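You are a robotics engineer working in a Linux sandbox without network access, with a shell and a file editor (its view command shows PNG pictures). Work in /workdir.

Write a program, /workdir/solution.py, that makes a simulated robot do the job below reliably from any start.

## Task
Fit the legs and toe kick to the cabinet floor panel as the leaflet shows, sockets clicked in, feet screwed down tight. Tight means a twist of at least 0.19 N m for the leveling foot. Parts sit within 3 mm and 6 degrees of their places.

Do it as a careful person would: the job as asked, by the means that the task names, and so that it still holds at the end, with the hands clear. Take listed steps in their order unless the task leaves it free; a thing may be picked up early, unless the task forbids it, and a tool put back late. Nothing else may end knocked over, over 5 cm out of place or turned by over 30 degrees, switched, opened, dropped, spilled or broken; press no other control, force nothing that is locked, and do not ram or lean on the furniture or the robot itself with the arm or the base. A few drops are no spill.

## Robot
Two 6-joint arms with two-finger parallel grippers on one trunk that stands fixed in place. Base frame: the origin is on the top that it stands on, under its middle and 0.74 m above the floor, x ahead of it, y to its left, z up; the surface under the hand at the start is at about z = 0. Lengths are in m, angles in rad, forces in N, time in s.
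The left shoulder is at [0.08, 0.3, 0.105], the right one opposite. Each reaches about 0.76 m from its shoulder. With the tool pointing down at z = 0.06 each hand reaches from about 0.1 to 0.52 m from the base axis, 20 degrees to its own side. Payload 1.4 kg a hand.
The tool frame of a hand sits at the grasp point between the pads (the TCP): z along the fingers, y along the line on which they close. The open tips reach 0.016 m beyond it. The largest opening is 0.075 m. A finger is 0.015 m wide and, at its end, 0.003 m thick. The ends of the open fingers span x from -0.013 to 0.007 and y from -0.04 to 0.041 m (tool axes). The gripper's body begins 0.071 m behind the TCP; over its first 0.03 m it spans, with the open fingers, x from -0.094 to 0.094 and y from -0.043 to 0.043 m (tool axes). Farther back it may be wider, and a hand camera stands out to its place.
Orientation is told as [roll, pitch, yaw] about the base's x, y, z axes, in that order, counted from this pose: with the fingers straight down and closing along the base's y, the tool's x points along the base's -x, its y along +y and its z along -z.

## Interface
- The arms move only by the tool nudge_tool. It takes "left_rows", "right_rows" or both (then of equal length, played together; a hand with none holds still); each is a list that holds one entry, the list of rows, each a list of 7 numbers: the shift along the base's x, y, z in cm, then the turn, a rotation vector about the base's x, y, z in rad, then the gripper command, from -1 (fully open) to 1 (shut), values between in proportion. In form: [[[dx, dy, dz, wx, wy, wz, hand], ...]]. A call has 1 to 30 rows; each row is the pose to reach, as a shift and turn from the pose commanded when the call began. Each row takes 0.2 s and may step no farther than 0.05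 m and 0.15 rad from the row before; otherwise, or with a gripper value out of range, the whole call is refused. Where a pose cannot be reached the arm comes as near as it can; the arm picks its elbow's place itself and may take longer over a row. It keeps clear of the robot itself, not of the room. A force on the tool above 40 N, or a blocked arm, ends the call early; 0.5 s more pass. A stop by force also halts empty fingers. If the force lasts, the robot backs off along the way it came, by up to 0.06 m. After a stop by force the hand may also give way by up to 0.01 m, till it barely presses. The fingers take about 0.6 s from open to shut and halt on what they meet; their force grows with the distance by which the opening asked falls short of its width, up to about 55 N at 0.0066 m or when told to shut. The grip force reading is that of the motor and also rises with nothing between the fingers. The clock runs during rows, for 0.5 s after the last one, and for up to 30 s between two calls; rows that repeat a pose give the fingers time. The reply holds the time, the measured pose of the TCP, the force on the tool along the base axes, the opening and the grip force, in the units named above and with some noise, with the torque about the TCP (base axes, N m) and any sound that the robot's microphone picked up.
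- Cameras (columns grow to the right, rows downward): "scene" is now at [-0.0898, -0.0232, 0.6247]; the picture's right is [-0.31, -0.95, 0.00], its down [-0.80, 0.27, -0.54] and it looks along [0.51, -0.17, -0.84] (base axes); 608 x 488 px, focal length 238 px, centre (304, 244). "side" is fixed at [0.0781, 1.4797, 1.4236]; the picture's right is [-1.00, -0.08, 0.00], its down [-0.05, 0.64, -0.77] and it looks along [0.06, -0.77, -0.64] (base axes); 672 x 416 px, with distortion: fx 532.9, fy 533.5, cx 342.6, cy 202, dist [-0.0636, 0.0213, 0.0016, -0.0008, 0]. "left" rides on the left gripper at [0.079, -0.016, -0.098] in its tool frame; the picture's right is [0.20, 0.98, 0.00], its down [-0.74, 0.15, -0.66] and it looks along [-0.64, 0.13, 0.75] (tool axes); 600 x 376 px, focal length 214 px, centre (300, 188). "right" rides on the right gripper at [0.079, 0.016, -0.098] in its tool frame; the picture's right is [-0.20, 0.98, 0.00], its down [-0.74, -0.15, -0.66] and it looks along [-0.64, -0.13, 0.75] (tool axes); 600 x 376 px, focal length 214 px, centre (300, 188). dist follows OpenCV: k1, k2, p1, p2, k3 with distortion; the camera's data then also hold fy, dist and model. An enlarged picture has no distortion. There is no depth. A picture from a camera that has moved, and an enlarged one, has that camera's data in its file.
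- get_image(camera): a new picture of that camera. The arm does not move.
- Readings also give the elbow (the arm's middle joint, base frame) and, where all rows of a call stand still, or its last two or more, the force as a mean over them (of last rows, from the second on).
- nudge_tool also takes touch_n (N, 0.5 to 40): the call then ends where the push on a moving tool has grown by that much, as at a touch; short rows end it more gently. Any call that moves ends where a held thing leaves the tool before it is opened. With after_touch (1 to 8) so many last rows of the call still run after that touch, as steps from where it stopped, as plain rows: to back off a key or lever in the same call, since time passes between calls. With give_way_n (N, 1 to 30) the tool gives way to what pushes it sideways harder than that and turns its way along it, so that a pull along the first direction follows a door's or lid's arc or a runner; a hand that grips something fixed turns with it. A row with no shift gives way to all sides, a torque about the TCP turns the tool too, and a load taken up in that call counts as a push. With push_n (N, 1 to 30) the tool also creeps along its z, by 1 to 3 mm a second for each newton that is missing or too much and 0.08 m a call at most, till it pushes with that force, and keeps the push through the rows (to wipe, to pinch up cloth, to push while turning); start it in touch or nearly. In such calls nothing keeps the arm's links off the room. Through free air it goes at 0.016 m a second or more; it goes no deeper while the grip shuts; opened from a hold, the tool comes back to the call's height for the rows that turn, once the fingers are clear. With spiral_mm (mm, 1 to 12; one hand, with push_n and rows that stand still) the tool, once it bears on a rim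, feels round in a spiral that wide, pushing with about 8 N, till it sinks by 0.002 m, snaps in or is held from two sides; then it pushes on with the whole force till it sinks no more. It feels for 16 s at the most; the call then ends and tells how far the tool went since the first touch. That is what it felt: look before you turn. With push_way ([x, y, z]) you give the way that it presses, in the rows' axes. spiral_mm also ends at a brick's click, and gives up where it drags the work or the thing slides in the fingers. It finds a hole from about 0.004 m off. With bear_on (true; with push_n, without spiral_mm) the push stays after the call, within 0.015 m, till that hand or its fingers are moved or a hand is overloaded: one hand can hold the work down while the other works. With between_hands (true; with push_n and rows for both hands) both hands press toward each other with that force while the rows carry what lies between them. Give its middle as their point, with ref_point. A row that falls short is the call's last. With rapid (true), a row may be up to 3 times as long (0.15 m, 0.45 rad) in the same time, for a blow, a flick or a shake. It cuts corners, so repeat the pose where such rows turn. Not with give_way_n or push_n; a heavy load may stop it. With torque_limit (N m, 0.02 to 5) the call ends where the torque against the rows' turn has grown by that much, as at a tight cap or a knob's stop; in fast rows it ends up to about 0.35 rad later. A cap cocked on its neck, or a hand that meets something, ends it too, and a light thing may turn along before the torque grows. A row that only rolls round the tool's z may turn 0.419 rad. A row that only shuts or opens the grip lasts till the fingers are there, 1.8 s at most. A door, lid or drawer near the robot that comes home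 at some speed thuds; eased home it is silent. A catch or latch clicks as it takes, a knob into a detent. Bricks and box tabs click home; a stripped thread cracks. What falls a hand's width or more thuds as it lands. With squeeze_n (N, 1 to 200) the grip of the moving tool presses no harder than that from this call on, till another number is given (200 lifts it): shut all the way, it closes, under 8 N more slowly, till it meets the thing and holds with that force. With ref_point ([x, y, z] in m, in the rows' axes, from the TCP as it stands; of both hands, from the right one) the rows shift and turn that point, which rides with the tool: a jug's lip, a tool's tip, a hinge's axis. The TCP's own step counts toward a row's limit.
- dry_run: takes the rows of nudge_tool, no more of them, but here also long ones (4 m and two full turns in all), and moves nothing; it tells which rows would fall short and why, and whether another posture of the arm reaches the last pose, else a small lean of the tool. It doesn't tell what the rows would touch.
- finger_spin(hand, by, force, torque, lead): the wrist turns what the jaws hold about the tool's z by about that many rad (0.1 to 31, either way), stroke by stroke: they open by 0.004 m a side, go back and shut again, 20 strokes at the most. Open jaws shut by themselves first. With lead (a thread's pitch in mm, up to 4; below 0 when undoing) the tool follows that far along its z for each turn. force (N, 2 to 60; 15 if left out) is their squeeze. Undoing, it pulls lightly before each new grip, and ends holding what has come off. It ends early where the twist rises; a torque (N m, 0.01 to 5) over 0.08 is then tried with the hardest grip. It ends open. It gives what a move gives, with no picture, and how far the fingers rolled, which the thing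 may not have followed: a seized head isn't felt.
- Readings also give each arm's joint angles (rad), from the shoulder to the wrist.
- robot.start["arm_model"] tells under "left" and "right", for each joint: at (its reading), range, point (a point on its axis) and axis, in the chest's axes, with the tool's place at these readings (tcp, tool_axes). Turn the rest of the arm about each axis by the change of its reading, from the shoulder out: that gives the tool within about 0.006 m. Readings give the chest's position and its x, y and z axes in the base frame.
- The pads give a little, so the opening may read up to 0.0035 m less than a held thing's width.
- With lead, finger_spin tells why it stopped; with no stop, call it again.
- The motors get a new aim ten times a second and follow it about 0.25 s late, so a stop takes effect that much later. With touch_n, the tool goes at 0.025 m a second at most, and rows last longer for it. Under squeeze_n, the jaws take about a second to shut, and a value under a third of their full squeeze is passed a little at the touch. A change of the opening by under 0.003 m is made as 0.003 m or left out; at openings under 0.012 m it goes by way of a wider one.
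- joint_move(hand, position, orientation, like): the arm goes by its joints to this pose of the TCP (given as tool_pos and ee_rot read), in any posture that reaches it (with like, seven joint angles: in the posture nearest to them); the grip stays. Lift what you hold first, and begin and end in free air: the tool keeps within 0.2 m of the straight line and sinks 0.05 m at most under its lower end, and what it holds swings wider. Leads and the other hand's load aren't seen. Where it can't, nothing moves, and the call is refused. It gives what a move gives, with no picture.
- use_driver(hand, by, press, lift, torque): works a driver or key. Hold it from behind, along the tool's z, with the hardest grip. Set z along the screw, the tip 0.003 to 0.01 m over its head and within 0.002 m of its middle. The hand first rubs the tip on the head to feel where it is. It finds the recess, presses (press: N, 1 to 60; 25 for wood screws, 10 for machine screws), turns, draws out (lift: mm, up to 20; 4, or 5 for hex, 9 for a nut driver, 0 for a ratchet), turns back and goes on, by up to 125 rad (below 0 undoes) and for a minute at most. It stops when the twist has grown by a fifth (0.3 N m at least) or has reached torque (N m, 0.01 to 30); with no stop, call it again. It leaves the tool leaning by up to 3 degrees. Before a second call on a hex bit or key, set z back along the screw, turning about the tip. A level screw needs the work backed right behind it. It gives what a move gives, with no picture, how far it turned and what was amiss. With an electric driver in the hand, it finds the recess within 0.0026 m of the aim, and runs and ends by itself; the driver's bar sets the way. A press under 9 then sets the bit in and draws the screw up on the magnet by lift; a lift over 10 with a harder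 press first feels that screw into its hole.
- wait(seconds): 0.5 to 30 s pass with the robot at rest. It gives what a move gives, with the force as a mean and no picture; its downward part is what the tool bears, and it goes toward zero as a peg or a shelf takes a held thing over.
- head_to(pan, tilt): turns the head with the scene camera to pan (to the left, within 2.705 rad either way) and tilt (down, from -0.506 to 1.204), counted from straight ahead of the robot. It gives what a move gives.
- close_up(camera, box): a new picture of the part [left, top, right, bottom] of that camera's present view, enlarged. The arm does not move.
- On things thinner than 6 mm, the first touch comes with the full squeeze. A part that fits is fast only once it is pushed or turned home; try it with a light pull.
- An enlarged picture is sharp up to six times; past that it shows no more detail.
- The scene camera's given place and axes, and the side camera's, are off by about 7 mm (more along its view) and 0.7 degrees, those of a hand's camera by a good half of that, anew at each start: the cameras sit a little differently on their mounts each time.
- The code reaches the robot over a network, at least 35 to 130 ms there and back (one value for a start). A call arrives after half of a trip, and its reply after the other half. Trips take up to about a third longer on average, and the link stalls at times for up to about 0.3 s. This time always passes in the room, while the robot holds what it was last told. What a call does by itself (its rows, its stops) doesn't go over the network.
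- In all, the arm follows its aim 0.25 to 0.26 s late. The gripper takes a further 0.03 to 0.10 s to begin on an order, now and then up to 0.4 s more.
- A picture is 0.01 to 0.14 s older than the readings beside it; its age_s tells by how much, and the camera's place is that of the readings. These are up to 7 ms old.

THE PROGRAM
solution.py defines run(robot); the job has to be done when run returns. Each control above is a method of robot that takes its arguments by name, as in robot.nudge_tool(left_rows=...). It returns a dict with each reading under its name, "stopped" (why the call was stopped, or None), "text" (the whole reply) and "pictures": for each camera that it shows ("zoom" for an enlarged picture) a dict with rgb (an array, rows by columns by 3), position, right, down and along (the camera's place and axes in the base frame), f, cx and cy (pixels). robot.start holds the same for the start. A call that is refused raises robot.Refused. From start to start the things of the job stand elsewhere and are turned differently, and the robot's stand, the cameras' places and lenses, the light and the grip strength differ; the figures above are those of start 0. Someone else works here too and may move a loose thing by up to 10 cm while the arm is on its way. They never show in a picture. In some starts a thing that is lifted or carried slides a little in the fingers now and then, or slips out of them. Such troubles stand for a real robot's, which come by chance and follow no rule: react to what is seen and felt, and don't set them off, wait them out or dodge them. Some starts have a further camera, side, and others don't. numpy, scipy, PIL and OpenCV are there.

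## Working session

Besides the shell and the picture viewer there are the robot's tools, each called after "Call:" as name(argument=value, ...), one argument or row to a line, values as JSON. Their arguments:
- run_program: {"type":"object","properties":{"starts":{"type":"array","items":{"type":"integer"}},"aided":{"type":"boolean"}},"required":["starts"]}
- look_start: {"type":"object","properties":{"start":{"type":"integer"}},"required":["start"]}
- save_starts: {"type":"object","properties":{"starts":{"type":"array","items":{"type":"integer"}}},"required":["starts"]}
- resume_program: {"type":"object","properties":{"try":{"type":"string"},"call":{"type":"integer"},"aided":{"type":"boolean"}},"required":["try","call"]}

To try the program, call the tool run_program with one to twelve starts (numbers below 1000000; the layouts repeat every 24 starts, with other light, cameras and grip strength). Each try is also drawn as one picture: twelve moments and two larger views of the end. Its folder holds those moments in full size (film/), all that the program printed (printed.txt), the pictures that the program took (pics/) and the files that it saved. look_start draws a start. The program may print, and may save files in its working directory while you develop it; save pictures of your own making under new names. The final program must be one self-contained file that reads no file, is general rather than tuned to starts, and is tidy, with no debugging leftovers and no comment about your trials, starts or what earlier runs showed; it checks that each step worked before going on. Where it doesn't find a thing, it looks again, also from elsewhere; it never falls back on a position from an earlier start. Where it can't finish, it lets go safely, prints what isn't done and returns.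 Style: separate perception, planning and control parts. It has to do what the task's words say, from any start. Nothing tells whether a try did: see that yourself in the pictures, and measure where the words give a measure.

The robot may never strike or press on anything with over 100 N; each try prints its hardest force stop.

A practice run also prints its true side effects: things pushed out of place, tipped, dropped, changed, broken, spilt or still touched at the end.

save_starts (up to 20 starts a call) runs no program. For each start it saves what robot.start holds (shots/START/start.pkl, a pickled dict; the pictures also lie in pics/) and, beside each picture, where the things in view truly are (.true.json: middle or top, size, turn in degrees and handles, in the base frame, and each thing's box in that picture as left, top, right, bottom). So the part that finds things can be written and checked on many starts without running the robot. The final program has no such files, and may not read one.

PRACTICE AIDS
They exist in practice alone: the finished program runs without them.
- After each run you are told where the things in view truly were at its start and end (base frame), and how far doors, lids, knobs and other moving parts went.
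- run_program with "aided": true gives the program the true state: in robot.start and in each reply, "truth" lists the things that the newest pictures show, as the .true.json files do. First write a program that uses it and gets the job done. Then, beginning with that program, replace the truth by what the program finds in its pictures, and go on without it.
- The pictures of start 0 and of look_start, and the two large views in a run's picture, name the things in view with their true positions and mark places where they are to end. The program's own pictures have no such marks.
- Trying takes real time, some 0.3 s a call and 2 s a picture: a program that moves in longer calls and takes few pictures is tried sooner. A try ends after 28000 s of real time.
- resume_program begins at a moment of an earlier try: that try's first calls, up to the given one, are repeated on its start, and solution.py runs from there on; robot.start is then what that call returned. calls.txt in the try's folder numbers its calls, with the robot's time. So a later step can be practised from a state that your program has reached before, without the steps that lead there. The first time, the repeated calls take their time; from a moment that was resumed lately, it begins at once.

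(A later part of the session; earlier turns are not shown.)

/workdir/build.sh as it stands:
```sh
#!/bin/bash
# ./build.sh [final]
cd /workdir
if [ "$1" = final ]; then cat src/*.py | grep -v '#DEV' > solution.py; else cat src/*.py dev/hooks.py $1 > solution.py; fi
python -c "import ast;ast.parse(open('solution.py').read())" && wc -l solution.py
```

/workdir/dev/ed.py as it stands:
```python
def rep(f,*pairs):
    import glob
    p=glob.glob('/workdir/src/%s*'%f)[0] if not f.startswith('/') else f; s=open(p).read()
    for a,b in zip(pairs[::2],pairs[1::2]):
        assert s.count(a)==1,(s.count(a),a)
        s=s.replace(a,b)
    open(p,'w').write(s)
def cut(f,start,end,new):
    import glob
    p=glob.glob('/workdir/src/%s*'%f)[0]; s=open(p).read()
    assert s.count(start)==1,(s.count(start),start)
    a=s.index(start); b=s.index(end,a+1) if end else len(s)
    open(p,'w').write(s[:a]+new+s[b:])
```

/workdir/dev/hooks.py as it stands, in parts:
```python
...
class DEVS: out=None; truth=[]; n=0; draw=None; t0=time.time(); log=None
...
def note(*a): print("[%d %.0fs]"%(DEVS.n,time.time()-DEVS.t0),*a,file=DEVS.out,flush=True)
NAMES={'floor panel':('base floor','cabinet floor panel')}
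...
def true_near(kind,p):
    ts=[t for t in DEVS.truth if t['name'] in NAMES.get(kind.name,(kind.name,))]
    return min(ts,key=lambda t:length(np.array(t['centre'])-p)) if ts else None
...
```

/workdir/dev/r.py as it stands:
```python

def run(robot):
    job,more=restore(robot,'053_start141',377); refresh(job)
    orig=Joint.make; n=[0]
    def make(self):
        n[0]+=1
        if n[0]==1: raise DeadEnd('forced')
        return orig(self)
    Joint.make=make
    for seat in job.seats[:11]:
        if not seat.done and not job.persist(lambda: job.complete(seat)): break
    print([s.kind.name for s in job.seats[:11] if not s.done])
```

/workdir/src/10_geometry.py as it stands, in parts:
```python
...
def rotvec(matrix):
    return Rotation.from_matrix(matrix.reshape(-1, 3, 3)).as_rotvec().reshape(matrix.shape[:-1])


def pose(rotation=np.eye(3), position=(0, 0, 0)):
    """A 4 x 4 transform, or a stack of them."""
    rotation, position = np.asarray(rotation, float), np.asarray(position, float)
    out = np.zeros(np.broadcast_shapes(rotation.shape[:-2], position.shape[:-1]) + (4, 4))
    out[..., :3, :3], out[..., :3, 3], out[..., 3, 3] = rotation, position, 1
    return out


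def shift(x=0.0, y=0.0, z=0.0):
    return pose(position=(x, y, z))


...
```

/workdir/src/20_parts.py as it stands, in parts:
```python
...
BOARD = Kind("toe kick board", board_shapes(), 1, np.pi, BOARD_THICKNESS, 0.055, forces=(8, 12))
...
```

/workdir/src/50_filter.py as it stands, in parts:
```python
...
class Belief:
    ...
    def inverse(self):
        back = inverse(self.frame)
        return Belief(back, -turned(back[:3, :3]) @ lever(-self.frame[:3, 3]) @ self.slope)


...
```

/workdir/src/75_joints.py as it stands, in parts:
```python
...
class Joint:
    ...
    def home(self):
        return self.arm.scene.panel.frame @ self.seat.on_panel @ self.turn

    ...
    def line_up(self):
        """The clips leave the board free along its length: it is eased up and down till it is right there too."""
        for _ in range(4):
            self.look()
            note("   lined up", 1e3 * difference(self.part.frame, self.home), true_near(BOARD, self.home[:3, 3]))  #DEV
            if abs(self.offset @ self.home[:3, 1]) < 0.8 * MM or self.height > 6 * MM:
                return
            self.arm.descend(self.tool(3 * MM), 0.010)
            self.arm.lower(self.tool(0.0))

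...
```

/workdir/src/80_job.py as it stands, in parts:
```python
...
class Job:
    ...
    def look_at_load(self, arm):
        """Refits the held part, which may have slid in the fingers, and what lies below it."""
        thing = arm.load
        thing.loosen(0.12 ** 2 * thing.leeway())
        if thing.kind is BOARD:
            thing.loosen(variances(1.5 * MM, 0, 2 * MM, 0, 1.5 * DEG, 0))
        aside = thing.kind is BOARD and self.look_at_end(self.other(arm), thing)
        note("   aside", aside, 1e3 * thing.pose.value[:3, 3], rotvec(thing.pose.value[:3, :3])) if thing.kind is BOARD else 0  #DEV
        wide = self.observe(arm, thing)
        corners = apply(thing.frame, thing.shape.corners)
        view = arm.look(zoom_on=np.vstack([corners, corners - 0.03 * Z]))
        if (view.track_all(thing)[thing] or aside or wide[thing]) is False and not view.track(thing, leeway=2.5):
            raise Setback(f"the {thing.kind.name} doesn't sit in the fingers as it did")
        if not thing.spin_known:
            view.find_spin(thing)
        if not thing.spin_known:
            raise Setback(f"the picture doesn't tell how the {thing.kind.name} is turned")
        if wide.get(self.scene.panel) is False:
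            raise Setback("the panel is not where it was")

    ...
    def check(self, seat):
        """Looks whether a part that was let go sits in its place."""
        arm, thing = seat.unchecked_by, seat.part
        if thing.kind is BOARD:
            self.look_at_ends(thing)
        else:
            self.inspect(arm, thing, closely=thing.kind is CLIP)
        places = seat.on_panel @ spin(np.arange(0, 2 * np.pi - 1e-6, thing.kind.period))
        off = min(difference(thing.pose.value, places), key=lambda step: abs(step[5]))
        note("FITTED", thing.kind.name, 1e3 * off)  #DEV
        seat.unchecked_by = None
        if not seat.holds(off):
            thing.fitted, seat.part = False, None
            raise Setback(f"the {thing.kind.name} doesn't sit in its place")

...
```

```bash
cd /workdir && cat src/55_scene.py
```

```text
# ======================================================================================
# Perception: the scene, and what one picture tells about it
# ======================================================================================

CELL = 0.04
CELLS = np.array(list(itertools.product(np.arange(-0.1, 0.66, CELL), np.arange(-0.7, 0.71, CELL), [0.0])))
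FIT_FLOOR = variances([0.15 * MM] * 3, [0.12 * DEG] * 3)


def lying(sideways, turn):
    """The spread of a pose that rests on a level surface."""
    return variances(sideways, sideways, 0.3 * MM, 0.2 * DEG, 0.2 * DEG, turn)


class Scene:
    def __init__(self, start):
        self.estimate = Filter()
        self.arms = {hand: ArmModel(hand, start, self.estimate) for hand in HANDS}
        self.things = [Thing(kind, self.estimate) for kind in KINDS for _ in range(kind.count)]
        self.panel, self.board, self.leaflet = self.things[:3]
        self.calibrated, self.empty_stands, self.hunches, self.glimpses = False, [], [], {}
        self.footholds = [arm.chain.base for arm in self.arms.values()]
        self.viewpoints, self.refusals = ({hand: [] for hand in HANDS} for _ in range(2))
        self.random, self.whim = np.random.default_rng(0), 0.0

    def all(self, kind):
        return [thing for thing in self.things if thing.kind is kind]

    def known(self):
        return [thing for thing in self.things if thing.known]

    def missing(self):
        return [thing for thing in self.things if thing.pose.value is None]

    def blank(self, kind):
        return next((thing for thing in self.missing() if thing.kind is kind), None)

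    def loose(self, kind):
        return [thing for thing in self.all(kind) if thing.known and not thing.fitted]

    def likely_cells(self):
        """What is missing most likely lies where it was last seen, where there was a hunch, or near its fellows."""
        kinds = {thing.kind for thing in self.missing()}
        leads = [(thing.last_seen, 0.11, 10) for thing in self.missing() if thing.last_seen is not None]
        leads += [(place, 0.04, 10) for kind, place, _ in self.hunches if kind in kinds and self.is_vacant(place, kind)]
        leads += [(thing.frame[:3, 3], 0.18, 4) for kind in kinds for thing in self.loose(kind)]
        bumps = [weight * np.exp(-(length(CELLS - place) / width) ** 2) for place, width, weight in leads]
        return 1 + np.max(bumps + [np.zeros(len(CELLS))], axis=0)

    def floor(self, point, kind):
        """The height at which a part of this kind rests there."""
        if self.panel.known and PANEL.shape.distance(apply(inverse(self.panel.frame), point))[0] < 1 * MM:
            return PANEL_TOP
        return FIXTURE_FLOOR if kind in STANDS else 0.0

    def is_table(self, points):
        """Which points surely lie on the table: those between the places where something has stood."""
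        sides = ConvexHull(self.footholds).equations
        return np.all(points[:, :2] @ sides[:, :2].T + sides[:, 2] < 0, axis=1)

    def bodies(self, but=()):
        """The shape and pose of everything on the table that is known."""
        stands = [(STANDS[thing.kind], thing.frame) for thing in self.known() if thing.in_stand] + self.empty_stands
        return [(thing.shape, thing.frame) for thing in self.known() if thing not in but] + stands

    def blockers(self, arm, camera, but=None):
        """What may stand in a hand camera's sight: shapes, their poses in the camera's frame, and margins."""
        view, hands = inverse(camera), [(arm, inverse(arm.mount.value))]
        if self.board.held and self.board.parent is not arm:
            hands.append((self.board.parent, view @ self.board.parent.frame))
        fingers = [(FINGERS[side], tool @ shift(y=side * owner.opening / 2), 1.5 * MM)
                   for owner, tool in hands for side in FINGERS]
        margins = {PANEL.shape: -0.5 * MM, STANDS[POST]: -6 * MM, STANDS[BOARD]: -4 * MM}
        bodies = [(shape, view @ frame, margins.get(shape, 1 * MM)) for shape, frame in self.bodies([but])]
        return [(PALM, tool, 2 * MM) for _, tool in hands] + fingers + bodies

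    def cells_in_sight(self, arm, camera, picture):
        """For each cell of the table, how much of a part on it would show, if it is near and steeply seen."""
        near = (length(CELLS - camera[:3, 3]) < 0.5) & (length(CELLS[:, :2] - camera[:2, 3]) < 1.7 * camera[2, 3])
        points = (CELLS[near, None] + np.vstack([ring(0.025, 0.02, 4), 0.04 * Z])).reshape(-1, 3)
        share = np.zeros(len(CELLS))
        shown = EdgeFit(picture, None, self.blockers(arm, camera)).unblocked(apply(inverse(camera), points))
        share[near] = shown.reshape(-1, 5).mean(axis=1)
        return share

    def is_free(self, point, room, kind):
        """Whether there is this much room round a point, but for the stands that this kind of part may be in."""
        bodies = [(shape, frame) for shape, frame in self.bodies() if shape is not STANDS.get(kind)]
        return all(shape.distance(apply(inverse(frame), point))[0] > room for shape, frame in bodies)

    def is_vacant(self, place, kind):
        """Whether a small part can stand there, as far as is known."""
        return self.is_free(place + 0.028 * Z, 0.011, kind)


class View:
    """One picture from a hand's camera."""

    def __init__(self, scene, hand, data):
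        self.scene, self.arm = scene, scene.arms[hand]
        self.picture = Picture.of(data, self.arm.colour_gains)
        self.arm.read(self.arm.chain.backward(camera_pose(data) @ inverse(self.arm.read_mount)))

    @property
    def camera(self):
        return self.arm.frame @ self.arm.mount.value

    def fit(self, shape, thing=None, picture=None):
        return EdgeFit(picture or self.picture, shape, self.scene.blockers(self.arm, self.camera, thing))

    def predict(self, thing):
        return self.arm.camera().inverse() @ thing.belief()

    def prior(self, thing):
        belief = self.predict(thing)
        return belief.frame, self.scene.estimate.spread_of(belief)

    def accept(self, thing, match):
        """Takes a match into the filter; a distant or poor one counts for less."""
        thing.misses, thing.sightings = 0, thing.sightings + 1
        doubt = 20 if thing.kind is LEAFLET else 1 if match.quality > 0.5 else 4
        doubt *= max(1, length(match.frame[:3, 3]) / 0.22)
        self.scene.estimate.correct(lambda: self.predict(thing), match, doubt ** 2 * FIT_FLOOR)

    def calibrate_mount(self):
        """The fingers show in every picture, and so tell how the camera sits on the hand."""
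        eye = self.arm.read_mount[:3, 3]

        def predict():
            return self.arm.mount.belief().inverse() @ Belief(shift(*eye))

        fit = EdgeFit(self.picture, finger_edges(self.arm.opening, eye))
        match = fit.best(predict().frame, self.scene.estimate.spread_of(predict()))
        note("mount", self.arm.hand, match and match.quality)  #DEV
        if match and match.quality > 0.45:
            self.scene.estimate.correct(predict, match, variances([0.5 * MM] * 3, [0.2 * DEG] * 3))

    def balance_colours(self):
        """The fingers are grey, and so tell the camera's colour cast."""
        colours = self.picture.colours_at(apply(inverse(self.arm.mount.value), finger_patches(self.arm.opening))) + 1
        gains = FINGER_TINT / np.median(colours / colours[:, 1:2], axis=0)
        self.arm.colour_gains *= gains / gains.mean()

    def track(self, thing, leeway=1.0):
        """Refits a known thing, which may have moved by so many times its leeway.

        Returns whether it was seen, or None if the picture can't tell.
        """
        frame, spread = self.prior(thing)
        fit, small = self.fit(thing.shape, thing), thing.shape.radius < 0.1
        size = self.picture.focal * thing.shape.radius / length(apply(frame, thing.shape.middle)[0])
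        shown = len(fit.edges(frame, most=10 ** 4))
        share = shown / max(1, len(thing.shape.edges_from(inverse(frame)[:3, 3])))
        if size < 15 or shown < 25 or share < (0.4 if small else 0.1):
            return None
        match = fit.best(frame, spread)
        seen = bool(match and match.quality > (0.36 if small else 0.5) and match.surprise < 30)
        if leeway and (not seen or match.quality < 0.6):
            slope, extra = self.predict(thing).slope[:, thing.pose.span], leeway ** 2 * thing.leeway()
            other = fit.best(frame, spread + slope @ extra @ slope.T)
            to_beat = max(0.48 if small else 0.58, match.quality + 0.09 if seen else 0)
            if other and other.count > (80 if thing.kind is PANEL else 45) and other.quality > to_beat:
                note("   MOVED", thing.kind.name, match and round(match.quality, 2), 1e3 * difference(self.camera @ other.frame, thing.frame))  #DEV
                thing.loosen(extra)
                if thing.kind is PANEL:  # either it has moved, or the arm is not where it was reckoned to be
                    self.arm.doubt((length(other.frame[:3, 3] - frame[:3, 3]) / 0.014) ** 2)
                match, seen = other, True
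        note_fit("track", self, thing, match, seen)  #DEV
        if seen:
            self.accept(thing, match)
        elif share > (0.7 if small else 0.3) and size > 22:
            thing.misses += 1
        return seen

    def track_all(self, subject=None):
        """Refits the panel, the small parts and the subject, from near to far.  Other fitted parts stay put."""
        eye = self.camera[:3, 3]
        things = [thing for thing in self.scene.known() if thing is subject or thing.kind not in (LEAFLET, BOARD)]
        things.sort(key=lambda thing: (thing.kind is not PANEL, length(thing.frame[:3, 3] - eye)))
        return {thing: self.track(thing, leeway=float(thing is subject or not thing.fitted)) for thing in things}

    def find_spin(self, thing):
        """Finds how a part is turned about its own axis, once its place is known."""
        frame, fit = self.predict(thing).frame, self.fit(thing.kind.shape, thing)
        turn = fit.slot_spin(frame) if thing.kind is CLIP else fit.best_spin(frame, thing.kind.period)
        note("spin", thing.kind.name, turn and round(turn / DEG), getattr(fit, "scores", ""))  #DEV
        if turn is not None and (abs(turn) > 7 * DEG or not thing.spin_known):
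            thing.pose.value, thing.spin_known = thing.pose.value @ spin(turn), True
            axis = np.r_[0, 0, 0, thing.pose.value[:3, 2]]
            thing.loosen(np.outer(axis, axis) * (5 * DEG) ** 2)
            self.track(thing)

    def try_pose(self, thing, frame, spread, parent=None):
        thing.put(parent, frame, spread)
        match = self.fit(thing.shape, thing).best(*self.prior(thing))
        thing.put(None, None, 0 * spread)
        return match

    def adopt(self, thing, frame, spread, match, parent=None):
        thing.put(parent, frame, spread)
        thing.in_stand = thing.kind in STANDS and abs(frame[2, 3] - FIXTURE_FLOOR) < 2 * MM
        self.accept(thing, match)
        self.scene.footholds.append(thing.frame[:2, 3])
        note_fit("FOUND", self, thing, match, True)  #DEV
        if thing.kind is CLIP:
            self.find_spin(thing)

    def find_panel(self):
        panel, blue, spread = self.scene.panel, self.picture.blue_only(), lying(0.02, 6 * DEG)
        tries = []
        for frame in scan_label(blue, self.camera):
            panel.put(None, frame, spread)
            guess, prior = self.prior(panel)
            rough = self.fit(PANEL.probe, panel, blue).best(guess, prior)
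            if rough and rough.quality > 0.3:
                narrowed = np.linalg.inv(np.linalg.inv(prior) + 0.05 * rough.information)
                match = self.fit(PANEL.shape, panel).best(rough.frame, narrowed)
                tries += [(match, frame)] if match else []
                note_fit("try", self, panel, match, None)  #DEV
            panel.put(None, None, 0 * spread)
        match, frame = max(tries, key=lambda item: item[0].quality, default=(None, None))
        if match and match.quality > 0.55 and match.count > 150:
            self.adopt(panel, frame, spread, match)

    def is_paper(self, match):
        """Whether a mostly colourless sheet shows where the leaflet was matched."""
        across, up = np.meshgrid(np.linspace(-0.19, 0.19, 14), np.linspace(0.06, 0.9, 10))
        points = apply(match.frame, np.outer(across, Y) + np.outer(up, SHEET_RISE))
        points = points[self.fit(LEAFLET.shape).unblocked(points)]
        if len(points) < 20:
            return False
        colours = self.picture.colours_at(points)
        return np.mean(np.ptp(colours, axis=1) < 0.3 * (colours.max(axis=1) + 10)) > 0.65

    def bears_out(self, kind, match, within):
        """Notes a match as a hunch, and returns whether a picture from elsewhere gave the same one."""
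        place, eye = (self.camera @ match.frame)[:3, 3], self.camera[:3, 3]
        self.scene.hunches.append((kind, place, eye))
        return any(kind is sort and length(place - there) < within and length(eye - seen_from) > 0.05
                   for sort, there, seen_from in self.scene.hunches)

    def find_long(self, thing, rails, least_count, least_quality):
        """Looks for a big thing along the picture's straight lines.

        Unless one of its ends shows, that is only a glimpse.  Other edges may mimic it, so it is mostly seen twice.
        """
        def inside(point):
            return 0 < point[0] < 0.7 and abs(point[1]) < 0.7 and self.scene.is_free(point, 0.01, thing.kind)

        def plausible(frame):
            faces_robot = thing.kind is BOARD or frame[:2, 0] @ frame[:2, 3] > 0.6 * length(frame[:2, 3])
            spine = thing.shape.middle * (1, 0, 0.2) + np.outer(np.linspace(-0.17, 0.17, 7), Y)
            return faces_robot and all(self.scene.is_free(point, 0.005, thing.kind) for point in apply(frame, spine))

        def convinces(match):
            good = match and match.count >= least_count and match.quality > least_quality
            return good and length(match.frame[:3, 3]) < 0.5 and (thing.kind is BOARD or self.is_paper(match))

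        fit, tries = self.fit(thing.shape), []
        for frame in itertools.islice(filter(plausible, scan_lines(fit, self.camera, rails, inside)[:40]), 6):
            spread = variances(0.015, 0.015, 0.5 * MM, 0.3 * DEG, 0.3 * DEG, 2.5 * DEG)
            spread[3:, 3:] += np.outer(frame[:3, 1], frame[:3, 1]) * (0.1 * lean(frame)) ** 2
            match = self.try_pose(thing, frame, spread)
            note_fit("try", self, thing, match, None, frame)  #DEV
            if convinces(match):
                self.scene.glimpses[thing] = self.camera @ match.frame
                edges = fit.edges(match.frame)
                ends = edges[abs(edges[:, 4]) < 0.5]
                if len(ends) >= 12 and self.picture.agreement(match.frame[None], ends, 1.0).mean() > 0.55:
                    tries.append((match, frame, spread))
        match, frame, spread = max(tries, key=lambda item: item[0].quality, default=(None, None, None))
        clear = match and thing.kind is BOARD and match.quality > 0.75 and length(match.frame[:3, 3]) < 0.45
        if match and self.bears_out(thing.kind, match, 0.025) or clear:
            self.adopt(thing, frame, spread, match)

    def colour_fits(self, kind, frame):
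        """Clips are orange, feet are grey, and sockets and posts are black."""
        radius, height = {SOCKET: (0.018, SOCKET_HEIGHT), CLIP: (0.0225, 0.022), POST: (0.012, POST_SHOULDER),
                          FOOT: (0.015, FOOT_HEIGHT)}[kind]
        red, green, blue = colour = np.median(self.picture.colours_at(apply(frame, ring(radius, height, 16))), axis=0)
        around = np.median(self.picture.colours_at(apply(frame, ring(0.05, 0, 24))), axis=0)
        orange, darkness = (red - green) / (red + green + 10), colour.mean() / (around.mean() + 1)
        self.colour = np.round([orange, darkness, (red - blue) / (red + blue + 10)], 2)  #DEV
        if kind is CLIP:
            return orange > 0.17
        return orange < 0.17 and (darkness > 0.55 if kind is FOOT else darkness < 1.5)

    def find_small(self, cells):
        spread, tries = lying(6 * MM, 0.5 * DEG), []
        for kind in (SOCKET, CLIP, POST, FOOT):
            blank = self.scene.blank(kind)
            if blank is None:
                continue
            centres = [cell + self.scene.floor(cell, kind) * Z for cell in cells]
            frames = scan_patches(self.fit(kind.probe), self.camera, [pose()], centres, CELL)
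            frames = [shift(*frame[:2, 3], self.scene.floor(frame[:3, 3] * (1, 1, 0), kind)) for frame in frames]
            frames = [frame for frame in frames if self.scene.is_vacant(frame[:3, 3], kind)]
            for frame in apart(frames, 0.012)[:8]:
                match = self.try_pose(blank, frame, spread)
                if match and match.count > 44 and match.quality > 0.43 and self.colour_fits(kind, match.frame):
                    tries.append((match, frame, kind))
                note_fit("try", self, blank, match, getattr(self, "colour", None), frame)  #DEV
        for match, frame, kind in sorted(tries, key=lambda item: -item[0].quality):
            blank = self.scene.blank(kind)
            if blank is None or not self.scene.is_vacant((self.camera @ match.frame)[:3, 3], kind):
                continue
            clear = match.quality > 0.53 and match.count > 50 and length(match.frame[:3, 3]) < 0.43
            if self.bears_out(kind, match, 8 * MM) or clear:
                self.adopt(blank, frame, spread, match)

    def find_in_seat(self, kind, place):
        """A part that was dropped may have fallen into this place on the panel."""
        thing, panel = self.scene.blank(kind), self.scene.panel
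        if thing is None or thing.last_seen is None or not panel.known:
            return
        lengthwise = (10 if kind is BOARD else 1.5) * MM
        spread = variances(1.5 * MM, lengthwise, 4 * MM, 1.5 * DEG, 3 * DEG, 0.5 * DEG)
        match = self.try_pose(thing, place, spread, panel)
        note_fit("seat", self, thing, match, None)  #DEV
        if match and match.count > 50 and match.quality > 0.58 and length(match.frame[:3, 3]) < 0.43:
            if kind is BOARD or self.colour_fits(kind, match.frame):
                self.adopt(thing, place, spread, match, panel)

    def find_missing(self):
        """Looks for all that is not known yet, and returns which cells were searched."""
        scene = self.scene
        if not scene.panel.known:
            self.find_panel()
        in_sight = scene.cells_in_sight(self.arm, self.camera, self.picture)
        if not scene.calibrated:
            return in_sight > 0.9
        if not scene.board.known:
            tilts = [0.0] if scene.board.last_seen is None else [0.0, BOARD_PLAY, -BOARD_PLAY]
            self.find_long(scene.board, [board_rail(tilt) for tilt in tilts], 130, 0.62)
        if scene.panel.known and not scene.leaflet.known:
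            self.find_long(scene.leaflet, [(pose(), 0.002)], 70, 0.68)
        self.find_small(CELLS[in_sight > 0.3])
        return scene.cells_in_sight(self.arm, self.camera, self.picture) > 0.9


def board_rail(tilt):
    """The board in its stands, tipped so far and with an upper edge over the y axis; and that edge's height."""
    rest = pose(rot(tilt * Y), (FIXTURE_FLOOR + abs(np.sin(tilt)) * BOARD_THICKNESS / 2) * Z)
    edge = apply(rest, BOARD_HEIGHT * Z - BOARD_THICKNESS / 2 * X)[0]
    return shift(-edge[0]) @ rest, edge[2]


def apart(frames, distance):
    kept = []
    for frame in frames:
        if all(length(frame[:3, 3] - other[:3, 3]) > distance for other in kept):
            kept.append(frame)
    return kept
```

```bash
cd /workdir && cat src/65_grips.py
```

```text
# ======================================================================================
# Planning: grips and hand-overs
# ======================================================================================

GRIP_STEP = 10 * DEG
LEANS = np.arange(-40, 41, 10) * DEG


def jaw_opening(kind):
    return min(MAX_OPENING, kind.width + (0.016 if kind is CLIP else 0.024))


def grips_on(kind):
    """Tool poses in the part's frame, by turn about its axis and by lean, and what each costs in itself."""
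    turns = np.array([-90, 90]) * DEG if kind is BOARD else np.arange(0, 2 * np.pi - 1e-6, GRIP_STEP)
    leaning = pose(rot(np.outer(LEANS, Y)) @ TOOL_DOWN) @ shift(*-PAD)
    grips = shift(z=kind.grip_height) @ spin(turns)[:, None] @ leaning
    spheres = hand_spheres(kind.width + 0.004)
    gaps = (kind.shape.distance(apply(grips, spheres[:, :3])) - spheres[:, 3]).min(axis=-1)
    if kind is CLIP:
        spheres = np.vstack([hand_spheres(opening) for opening in np.linspace(kind.width, jaw_opening(kind), 4)])
        slot = Shape(kind.shape.solids[1:])
        gaps = np.minimum(gaps, (slot.distance(apply(grips, spheres[:, :3])) - spheres[:, 3]).min(axis=-1) - 5 * MM)
    return grips, np.where(gaps > 0, (LEANS / (25 * DEG)) ** 2, np.inf)


GRIPS = {kind: grips_on(kind) for kind in KINDS if kind.width}


def pose_costs(space, tools, rise, committed=False):
    """How awkward it is to come straight down to each of these tool poses; infinite if it can't be done.

    A hand that is committed to its grip may use the reserve that was planned in.
    """
    least_slack, least_gap = (0.02, -4 * MM) if committed else (0.06, 1 * MM)
    flat = tools.reshape(-1, 4, 4)
    postures = space.arm.postures(raised(flat, np.array([[0], [0.5], [1]]) * rise))
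    slack = space.arm.chain.slack(postures).min(axis=0)
    refused = remoteness(postures[0], space.refusals)
    costs, reached = np.full(len(flat), np.inf), (slack > least_slack) & (refused > 0.08)
    if reached.any():
        gaps = space.clearances(postures[:, reached].reshape(-1, 6)).reshape(3, reached.sum(), -1).min(axis=0)
        cramped = np.sum(np.maximum(0, 1 - gaps / 0.02) ** 2, axis=1)
        strained = np.maximum(0, 1 - slack[reached] / 0.45) ** 2 + np.maximum(0, 1 - refused[reached] / 0.4)
        effort = remoteness(postures[2, reached], space.arm.angles)
        costs[reached] = np.where(gaps.min(axis=1) > least_gap, 4 * cramped + 3 * strained + 0.5 * effort, np.inf)
    return costs.reshape(tools.shape[:-2])


def is_hidden(space, tools, point):
    """For each tool pose, whether something stands between the hand's camera and the point."""
    eyes = (tools @ space.arm.mount.value)[..., None, :3, 3]
    line = (point + np.linspace(0.1, 0.8, 12)[:, None] * (eyes - point)).reshape(-1, 12, 3)
    gaps = [space.gap(shape, frame, line, np.zeros(12)) for shape, frame in space.bodies]
    return (np.min(gaps, axis=0) < 4 * MM).reshape(tools.shape[:-2])


def grip_costs(scene, hand, thing, frame, any_turn=False):
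    """The cost of each grip on a part at this pose; with any_turn, at the best of the poses that look the same."""
    kind, (grips, _) = thing.kind, GRIPS[thing.kind]
    space = Space(scene, hand, jaw_opening(kind), but=[thing], alone=True)
    costs = pose_costs(space, frame @ grips, kind.rise) + scene.random.uniform(0, scene.whim, grips.shape[:2])
    if any_turn:
        stride = int(round(kind.period / (2 * np.pi) * len(grips)))
        costs = np.min([np.roll(costs, k, axis=0) for k in range(0, len(grips), stride)], axis=0)
        return costs if thing.spin_known or kind is CLIP else (costs + np.minimum(costs, 20).mean(axis=0)) / 2
    return costs + 2.5 * is_hidden(space, raised(frame @ grips, kind.rise), apply(frame, kind.shape.middle)[0])


class Carry:
    """One hand takes a part with this grip and brings it to the goal: its seat if final, else a stop on the way."""

    def __init__(self, hand, thing, grip, goal, cost, final):
        self.hand, self.thing, self.grip, self.goal, self.cost, self.final = hand, thing, grip, goal, cost, final
        self.tools = [goal @ grip] if thing.held else [thing.frame @ grip, goal @ grip]
        self.pushes = [0] * (len(self.tools) - 1) + [thing.kind.forces[0] if final else 0]


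def cheapest(plans):
    return min((plan for plan in plans if plan and np.isfinite(plan.cost)), key=lambda plan: plan.cost, default=None)


def best_grip(kind, costs):
    grips, own = GRIPS[kind]
    return grips.reshape(-1, 4, 4)[np.argmin(costs + own)], np.min(costs + own)


def plan_arrival(scene, hand, thing, grip, goals, final, cost=0.0):
    """The carry to the handiest of these goals, with any turn that leaves the part looking the same."""
    goals = np.reshape(goals, (-1, 1, 4, 4)) @ spin(np.arange(0, 2 * np.pi - 1e-6, thing.kind.period))
    space = Space(scene, hand, jaw_opening(thing.kind), but=[thing], alone=True)
    costs = pose_costs(space, goals @ grip, thing.kind.rise, committed=thing.held)
    if np.isfinite(costs).any():
        return Carry(hand, thing, grip, goals.reshape(-1, 4, 4)[costs.argmin()], cost, final)
    return None


def plan_carry(scene, hand, thing, goal, final=True):
    if thing.held:
        return plan_arrival(scene, hand, thing, inverse(thing.pose.value), goal, final)
    costs = grip_costs(scene, hand, thing, thing.frame)
    if np.isfinite(costs).any():
        grip, cost = best_grip(thing.kind, costs + grip_costs(scene, hand, thing, goal, any_turn=True))
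        return cheapest([plan_arrival(scene, hand, thing, grip, goal, final, cost)])
    return None


def free_spots(scene, thing, hands):
    """Places on the table or the panel where a part can stand clear of all else, the handiest first."""
    spots = np.array(list(itertools.product(np.arange(0.1, 0.5, 0.02), np.arange(-0.5, 0.5, 0.02), [0.0])))
    on_panel = apply(inverse(scene.panel.frame), spots)
    over = np.all(abs(on_panel[:, :2]) < (0.12 - 0.03, 0.19 - 0.03), axis=1)
    over &= length(on_panel[:, None, :2] - HOLES).min(axis=1) > 0.055
    spots[over, 2] = PANEL_TOP
    bodies = scene.bodies(but=[thing]) + [(MAST, pose())] + [(ARM_BASE, arm.base.value) for arm in scene.arms.values()]
    room = np.min([np.where(over & (shape is PANEL.shape), 1.0, shape.distance(apply(inverse(frame), spots + 0.01 * Z)))
                   for shape, frame in bodies], axis=0)
    room *= over | scene.is_table(spots)
    reach = np.max([length(spots[:, :2] - scene.arms[hand].chain.base) for hand in hands], axis=0)
    order = np.argsort(np.maximum(reach, 0.3) - np.minimum(room, 0.09))
    return apart([shift(*spot) for spot in spots[order][room[order] > 0.055][:150]], 0.035)


def plan_hand_over(scene, thing, goal):
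    """A carry to a stop from which a hand, most often the other one, can take the part on to the goal."""
    own = GRIPS[thing.kind][1]
    takes = {hand: grip_costs(scene, hand, thing, thing.frame) for hand in HANDS}
    gives = {hand: grip_costs(scene, hand, thing, goal, any_turn=True) + own for hand in HANDS}
    options = []
    for first, second in itertools.product(HANDS, HANDS):
        if np.isinf(takes[first]).all() or np.isinf(gives[second]).all():
            continue
        for spot in free_spots(scene, thing, (first, second))[:4]:
            puts, retakes = (grip_costs(scene, hand, thing, spot) for hand in (first, second))
            for k in range(len(own)):
                onward = (np.roll(retakes, -k, axis=0) + gives[second]).min()
                stop = spot @ spin(2 * np.pi * k / len(own))
                grip, cost = best_grip(thing.kind, takes[first] + np.roll(puts, -k, axis=0))
                both = 3 + max(cost, onward) + 0.3 * min(cost, onward)
                options.append(Carry(first, thing, grip, stop, both, final=False))
    return cheapest(options)


class Drag:
    """Shut fingers reach into a clip's ring with this grip, and slide it along the run to where it has more room."""

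    OPENING = 0.012

    def __init__(self, hand, thing, grip, run, cost):
        self.hand, self.thing, self.grip, self.run, self.cost = hand, thing, grip, run, cost
        self.tools, self.pushes = [thing.frame @ grip, shift(*run) @ thing.frame @ grip], [0, 0]


def plan_drag(scene, clip):
    tips = pose(rot(np.outer(LEANS[abs(LEANS) < 25 * DEG], Y)) @ TOOL_DOWN) @ shift(z=-FINGER_TIP)
    grips = (shift(z=0.011) @ spin(np.arange(0, 360, 20) * DEG)[:, None] @ tips).reshape(-1, 4, 4)
    skin, others, options = apply(clip.frame, clip.shape.skin()), scene.bodies(but=[clip]), []
    for hand, run in itertools.product(HANDS, ring(0.045, 0, 12)):
        swept = skin + np.linspace(0, 1, 5)[:, None, None] * run
        gaps = np.array([shape.distance(apply(inverse(frame), swept)).min(axis=1) for shape, frame in others])
        if np.all(gaps > np.minimum(gaps[:, :1], 0.01) - 1 * MM):
            space, tools = Space(scene, hand, Drag.OPENING, but=[clip], alone=True), clip.frame @ grips
            costs = sum(pose_costs(space, shift(*at) @ tools, CLIP.rise) for at in (0 * run, run))
            costs += 3 * (1 - abs(grips[:, 2, 2])) / 0.06 + 10 * np.sum(np.maximum(0, 1 - gaps[:, -1] / 0.06) ** 2)
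            options.append(Drag(hand, clip, grips[costs.argmin()], run, costs.min()))
    return cheapest(options)


def is_hemmed_in(scene, thing):
    costs = [best_grip(thing.kind, grip_costs(scene, hand, thing, thing.frame))[1] for hand in HANDS]
    return min(costs) > 7 + scene.whim


def plan_fitting(scene, things, goal):
    """The best first carry, or drag, for bringing one of these parts to the goal."""
    if all(thing.kind is CLIP and is_hemmed_in(scene, thing) for thing in things):
        drag = cheapest(plan_drag(scene, thing) for thing in things)
        if drag:
            return drag
    direct = cheapest(plan_carry(scene, hand, thing, goal) for hand in HANDS for thing in things)
    if direct and direct.cost < 11:
        return direct
    nearest = sorted(things, key=lambda thing: length(thing.frame[:3, 3] - goal[:3, 3]))
    hand_overs = filter(None, (plan_hand_over(scene, thing, goal) for thing in nearest if thing.kind is not BOARD))
    return cheapest([direct, next(hand_overs, None)])


def standing(frame, floor):
    return shift(*frame[:2, 3], floor) @ spin(heading(frame))


def plan_putting_down(scene, hand, thing):
    """A carry that takes a held part, gripped as it is, to a free spot; or the board back to its stands."""
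    if thing.kind is BOARD:
        stops = [standing(frame, FIXTURE_FLOOR) for shape, frame in scene.empty_stands if shape is STANDS[BOARD]]
    else:
        turns = spin(np.arange(0, thing.kind.period, 20 * DEG))
        stops = [spot @ turns for spot in free_spots(scene, thing, [hand])[:12]]
    return plan_arrival(scene, hand, thing, inverse(thing.pose.value), stops, final=False)


class Strokes:
    """A hand screws a foot down by turning through these grips, again and again."""

    def __init__(self, hand, foot, grips, cost):
        self.hand, self.grip, self.sweep, self.cost = hand, grips[0], (len(grips) - 1) * GRIP_STEP, cost
        self.tools, self.pushes = foot @ grips[[0, len(grips) // 2, -1]], [0, 0, 0]


def plan_strokes(scene, foot):
    grips, own = GRIPS[FOOT]
    frame, options = foot.frame @ shift(z=-THREAD_LENGTH), []
    for hand in HANDS:
        space = Space(scene, hand, MAX_OPENING, but=[foot], alone=True)
        costs = pose_costs(space, frame @ grips, THREAD_LENGTH + 0.02) + own
        for first, leaning in np.argwhere(np.isfinite(costs)):
            turns = (first - np.arange(len(grips))) % len(grips)
            turns = turns[:np.isinf(costs[turns, leaning]).argmax()]
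            for count in range(4, len(turns) + 1):
                cost = np.sum(0.3 * costs[turns[:count], leaning] / count) + 60 / count
                options.append(Strokes(hand, frame, grips[turns[:count], leaning], cost))
    return cheapest(options)
```

```bash
cd /workdir && cp -r src src_bak_8 && cat dev/mkr.sh && grep checkpoint runs/058_start149/out.txt | tr '\n' ' ' && grep checkpoint runs/058_start153/out.txt | tr '\n' ' '; cat src/50_filter.py
```

```text
#!/bin/bash
# mkr.sh RUN CALL NSEATS
cat > /workdir/dev/r.py <<F

def run(robot):
    job,more=restore(robot,'$1',$2); refresh(job)
    for a in job.scene.arms.values(): a.colour_gains=getattr(a,'colour_gains',np.ones(3))
    for seat in job.seats[:${3:-99}]:
        if not seat.done and not job.persist(lambda: job.complete(seat)): break
    if ${3:-99}>20: job.persist(job.withdraw,4)
    print([s.kind.name for s in job.seats[:${3:-99}] if not s.done])
F
cd /workdir; ./build.sh dev/r.py
[0 0s] checkpoint 0 [] [20 38s] checkpoint 20 [] [52 153s] checkpoint 52 [] [62 176s] checkpoint 62 [] [91 240s] checkpoint 91 [] [97 250s] checkpoint 97 [] [128 318s] checkpoint 128 [] [166 407s] checkpoint 166 [] [205 485s] checkpoint 205 [] [234 540s] checkpoint 234 [] [284 624s] checkpoint 284 [] [313 680s] checkpoint 313 [] [342 732s] checkpoint 342 [] [378 810s] checkpoint 378 [] [419 862s] checkpoint 419 [] [484 1046s] checkpoint 484 [] [546 1157s] checkpoint 546 [] [607 1261s] checkpoint 607 [] [678 1406s] checkpoint 678 [] [786 1669s] checkpoint 786 [] [877 1904s] checkpoint 877 [] [968 2126s] checkpoint 968 [] [1083 2342s] checkpoint 1083 [] [0 0s] checkpoint 0 [] [21 43s] checkpoint 21 [] [41 131s] checkpoint 41 [] [82 238s] checkpoint 82 [] [114 310s] checkpoint 114 [] [142 374s] checkpoint 142 [] [182 447s]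 checkpoint 182 [] [212 503s] checkpoint 212 [] [217 510s] checkpoint 217 [] [249 574s] checkpoint 249 [] [276 623s] checkpoint 276 [] [305 676s] checkpoint 305 [] [333 728s] checkpoint 333 [] [377 786s] checkpoint 377 [] [449 937s] checkpoint 449 [] [497 1022s] checkpoint 497 [] [545 1101s] checkpoint 545 [] [640 1334s] checkpoint 640 [] [742 1572s] checkpoint 742 [] [835 1817s] checkpoint 835 [] [997 2114s] checkpoint 997 [] 

# ======================================================================================
# Perception: one Kalman filter for the poses of all things and the errors of both arms
# ======================================================================================

STATE_SIZE = 2 * 29 + 6 * sum(kind.count for kind in KINDS)


def lever(arm):
    """How a step of a frame shows at a point that lies this far from its origin."""
    return np.block([[np.eye(3), np.cross(arm, np.eye(3))], [np.zeros((3, 3)), np.eye(3)]])


def turned(rotation):
    return np.kron(np.eye(2), rotation)


class Belief:
    """A pose, and how it changes with the filter's state."""

    def __init__(self, frame, slope=None):
        self.frame, self.slope = frame, np.zeros((6, STATE_SIZE)) if slope is None else slope

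    def __matmul__(self, other):
        frame = self.frame @ other.frame
        slope = lever(frame[:3, 3] - self.frame[:3, 3]) @ self.slope + turned(self.frame[:3, :3]) @ other.slope
        return Belief(frame, slope)

    def inverse(self):
        back = inverse(self.frame)
        return Belief(back, -turned(back[:3, :3]) @ lever(-self.frame[:3, 3]) @ self.slope)


class Unknown:
    """A pose or a vector in the filter's state."""

    def __init__(self, span):
        self.span, self.value = span, None

    def belief(self):
        return Belief(self.value, np.eye(6, STATE_SIZE, self.span.start))

    def move(self, step):
        if self.value is not None:
            self.value = nudged(self.value, step) if self.value.ndim == 2 else self.value + step


class Filter:
    def __init__(self):
        self.spread, self.unknowns = np.zeros((STATE_SIZE, STATE_SIZE)), []

    def unknown(self, value=None, spread=np.zeros((6, 6))):
        first = self.unknowns[-1].span.stop if self.unknowns else 0
        self.unknowns.append(Unknown(slice(first, first + len(spread))))
        self.reset(self.unknowns[-1], value, spread)
        return self.unknowns[-1]

    def reset(self, unknown, value, spread):
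        unknown.value = value
        self.loosen(unknown, spread, keep=0.0)

    def loosen(self, unknown, spread, keep=1.0):
        self.spread[unknown.span] *= keep
        self.spread[:, unknown.span] *= keep
        self.spread[unknown.span, unknown.span] += spread

    def save(self):
        return [unknown.value for unknown in self.unknowns], self.spread.copy()

    def restore(self, saved):
        self.spread = saved[1].copy()
        for unknown, value in zip(self.unknowns, saved[0]):
            unknown.value = value

    def spread_of(self, belief):
        return belief.slope @ self.spread @ belief.slope.T

    def correct(self, predict, match, floor):
        """Takes in a match of the pose that predict() gives; no picture tells it better than the floor."""
        soften = np.linalg.inv(np.eye(6) + match.information @ floor)
        information, pull, moved = soften @ match.information, soften @ match.pull, np.zeros(STATE_SIZE)
        for _ in range(2):
            belief = predict()
            cross = self.spread @ belief.slope.T
            gain = cross @ np.linalg.inv(np.eye(6) + information @ belief.slope @ cross)
            step = gain @ (pull - information @ (difference(belief.frame, match.frame) - belief.slope @ moved))
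            for unknown in self.unknowns:
                unknown.move((step - moved)[unknown.span])
            moved = step
        self.spread -= gain @ information @ cross.T
        self.spread = (self.spread + self.spread.T) / 2


def camera_pose(data):
    return pose(nearest_rotation(np.transpose([data["right"], data["down"], data["along"]])), data["position"])


class ArmModel:
    """Where an arm's tool and camera truly are, given the joint angles that it reads."""

    BASE = variances([7 * MM] * 3, [1.0 * DEG] * 3)
    BENDS = variances([0.8 * DEG] * 3, [2.5 * DEG] * 3, np.array([0.06, 0.08, 0.35, 0.35, 0.35]) * DEG)
    JITTER = variances([0.5 * MM] * 3, [0.12 * DEG] * 3)
    known = True

    def __init__(self, hand, start, estimate):
        self.hand, self.estimate = hand, estimate
        self.chain = Chain(start["arm_model"][hand], start["chest position"])
        self.angles, self.opening = self.chain.start, start[hand + "_width"]
        self.stand, self.colour_gains = shift(*self.chain.base), np.ones(3)
        self.read_mount = inverse(self.chain.forward(self.angles)) @ camera_pose(start["pictures"][hand])
        axes, mount_spread = turned(self.read_mount[:3, :3]), variances(3 * MM, 3 * MM, 5.5 * MM, [0.3 * DEG] * 3)
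        self.base = estimate.unknown(self.stand, self.BASE)
        self.bends = estimate.unknown(np.zeros(11), self.BENDS)
        self.jitter = estimate.unknown(pose(), self.JITTER)
        self.mount = estimate.unknown(self.read_mount, axes @ mount_spread @ axes.T)

    def read(self, angles):
        """Takes a new reading.  The error that the model leaves out fades and renews as the arm moves."""
        keep = np.exp(-length(angles - self.angles) / 0.5)
        self.angles, self.jitter.value = angles, nudged(pose(), keep * difference(self.jitter.value, pose()))
        self.estimate.loosen(self.jitter, (1 - keep ** 2) * self.JITTER, keep)

    def doubt(self, share):
        """Gives up this share of what was learnt about the arm, and trusts its present posture far less."""
        for unknown, spread in ((self.base, self.BASE), (self.bends, self.BENDS), (self.jitter, 200 * self.JITTER)):
            self.estimate.loosen(unknown, min(1, share) ** 2 * spread)

    def bend(self, angles):
        return self.bends.value[:6] + np.r_[0, self.bends.value[6:]] * self.chain.weight_torques(angles)

    def frames(self, angles):
        """The true tool poses and joint places for postures as they are read."""
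        tools, _, joints = self.chain.frames(angles + self.bend(angles))
        placed = self.base.value @ inverse(self.stand)
        return placed @ tools @ self.jitter.value, apply(placed, joints)

    def postures(self, tools):
        """The joint angles that are read when the tool is truly at these poses."""
        bent = self.chain.backward(self.stand @ inverse(self.base.value) @ tools @ inverse(self.jitter.value))
        return bent - self.bend(bent - self.bends.value[:6])

    @property
    def frame(self):
        return self.frames(self.angles)[0]

    def belief(self):
        tool, axes, joints = self.chain.frames(self.angles + self.bend(self.angles))
        per_joint = np.c_[np.cross(axes, tool[:3, 3] - joints), axes].T
        arm = Belief(tool)
        arm.slope[:, self.bends.span] = np.c_[per_joint, (per_joint * self.chain.weight_torques(self.angles))[:, 1:]]
        return self.base.belief() @ Belief(inverse(self.stand)) @ arm @ self.jitter.belief()

    def camera(self):
        return self.belief() @ self.mount.belief()


class Thing:
    """One part.  Its pose is kept relative to what carries it: the room, the panel or a hand."""

    def __init__(self, kind, estimate):
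        self.kind, self.estimate, self.pose = kind, estimate, estimate.unknown()
        self.last_seen, self.sightings = None, 0
        self.forget()

    def put(self, parent, frame, spread):
        """Sets the pose in the parent's frame; the spread is given in that frame's axes."""
        self.parent, self.misses, self.in_stand = parent, 0, False
        self.estimate.reset(self.pose, frame, spread)

    def forget(self):
        if self.known and (self.sightings > 2 or self.kind is BOARD):
            self.last_seen = self.frame[:3, 3] * (1, 1, 0)
        self.put(None, None, np.zeros((6, 6)))
        self.sightings = 0
        self.fitted, self.spin_known = False, self.kind not in (SOCKET, CLIP, POST)

    def loosen(self, spread):
        self.estimate.loosen(self.pose, spread)

    def leeway(self):
        """The spread by which it may have been pushed about, or have slid in the fingers."""
        if self.held:
            pivot = lever(self.pose.value[:3, 3] - PAD)
            return pivot @ variances(4 * MM, 0.4 * MM, 4 * MM, 1.2 * DEG, 7 * DEG, 4 * DEG) @ pivot.T
        rocking = (2 * MM, 1.5 * DEG, 1.5 * DEG) if self.fitted else (0.2 * MM, 0.1 * DEG, 0.1 * DEG)
        return variances(4 * MM, 4 * MM, rocking, (1.5 if self.shape.radius > 0.1 else 6) * DEG)

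    @property
    def held(self):
        return isinstance(self.parent, ArmModel)

    @property
    def known(self):
        return self.pose.value is not None and (self.parent is None or self.parent.known)

    @property
    def shape(self):
        return self.kind.shape if self.spin_known else self.kind.probe

    @property
    def frame(self):
        return self.pose.value if self.parent is None else self.parent.frame @ self.pose.value

    def belief(self):
        return self.pose.belief() if self.parent is None else self.parent.belief() @ self.pose.belief()
```

```bash
cd /workdir && cat >> dev/hooks.py <<'E'
def true_board():
    for t in DEVS.truth:
        if t['name'] in NAMES['floor panel']: DEVS.panel=np.array(t['centre'])
    b=[t for t in DEVS.truth if t['name']==BOARD.name]
    return 'TRUE %s %s'%(np.round(1e3*(np.array(b[0]['centre'])-getattr(DEVS,'panel',0))-(98.8,0,54),1),b[0].get('tilt')) if b else ''
E
cd dev && cat > e1.py <<'E'
from ed import *
rep('75','true_near(BOARD, self.home[:3, 3]))  #DEV','true_board())  #DEV')
rep('80','note("FITTED", thing.kind.name, 1e3 * off)  #DEV','note("FITTED", thing.kind.name, 1e3 * off, true_board() if thing.kind is BOARD else "")  #DEV',
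 'note("   aside", aside, 1e3 * thing.pose.value[:3, 3], rotvec(thing.pose.value[:3, :3])) if','note("   aside", aside, 1e3 * thing.pose.value[:3, 3], 1e3 * (inverse(self.scene.panel.frame) @ thing.frame @ shift(z=0.038))[:3, 3] - (98.8, 0, 63), true_board()) if')
E
python e1.py && cd .. && dev/mkr.sh 058_start149 419 11
```

```text
2614 solution.py
```

Call:
resume_program(
  try="runs/058_start149",
  call=419,
  aided=true,
)

```text
start 149: the program ran to its end; ended at 842 s after 72 calls; force stops 0; side effects: none; picture: runs/061_start149/film.png
truly, at the start (base frame, m): leg post middle [0.21, -0.425, 0.057], turned -90.0 degrees; leg post middle [0.28, -0.425, 0.057], turned -90.0 degrees; leg post middle [0.35, -0.425, 0.057], turned -90.0 degrees; leg post middle [0.42, -0.425, 0.057], turned -90.0 degrees; kick board clip middle [0.478, 0.166, 0.015], turned -56.0 degrees; kick board clip middle [0.413, 0.293, 0.015], turned -86.0 degrees; toe kick board middle [0.365, 0.08, 0.042], turned 0.0 degrees; leg socket middle [0.101, 0.083, 0.019], turned -59.0 degrees; leveling foot middle [0.103, -0.48, 0.02], turned -83.0 degrees; leg socket middle [0.192, 0.189, 0.019], turned -78.0 degrees; leveling foot middle [0.152, -0.577, 0.02], turned -52.0 degrees; leg socket middle [0.293, 0.154, 0.019], turned -87.0 degrees; leveling foot middle [0.31, -0.519, 0.02], turned -88.0 degrees; leg socket middle [0.29, 0.234, 0.019], turned -75.0 degrees; leveling foot middle [0.36, -0.615, 0.02], turned -52.0 degrees; screw box middle [0.359, -0.89, 0.298], turned -88.0 degrees
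truly, at the end (base frame, m): leg post middle [0.225, -0.304, 0.075], turned -91.0 degrees; leg post middle [0.225, -0.035, 0.075], turned 29.0 degrees; leg post middle [0.355, -0.304, 0.075], turned -90.0 degrees; leg post middle [0.354, -0.034, 0.075], turned -31.0 degrees; kick board clip middle [0.37, -0.304, 0.038], turned -90.0 degrees; kick board clip middle [0.37, -0.035, 0.038], turned -90.0 degrees; toe kick board middle [0.399, -0.169, 0.062], turned 90.0 degrees; leg socket middle [0.225, -0.305, 0.027], turned -91.0 degrees; leveling foot middle [0.103, -0.48, 0.02], turned -83.0 degrees; leg socket middle [0.355, -0.304, 0.027], turned 150.0 degrees; leveling foot middle [0.152, -0.577, 0.02], turned -52.0 degrees; leg socket middle [0.225, -0.035, 0.027], turned -91.0 degrees; leveling foot middle [0.31, -0.519, 0.02], turned -88.0 degrees; leg socket middle [0.355, -0.034, 0.027], turned -91.0 degrees; leveling foot middle [0.36, -0.615, 0.02], turned -52.0 degrees; cabinet floor panel middle [0.3, -0.169, 0.009], turned -90.0 degrees
[]
```

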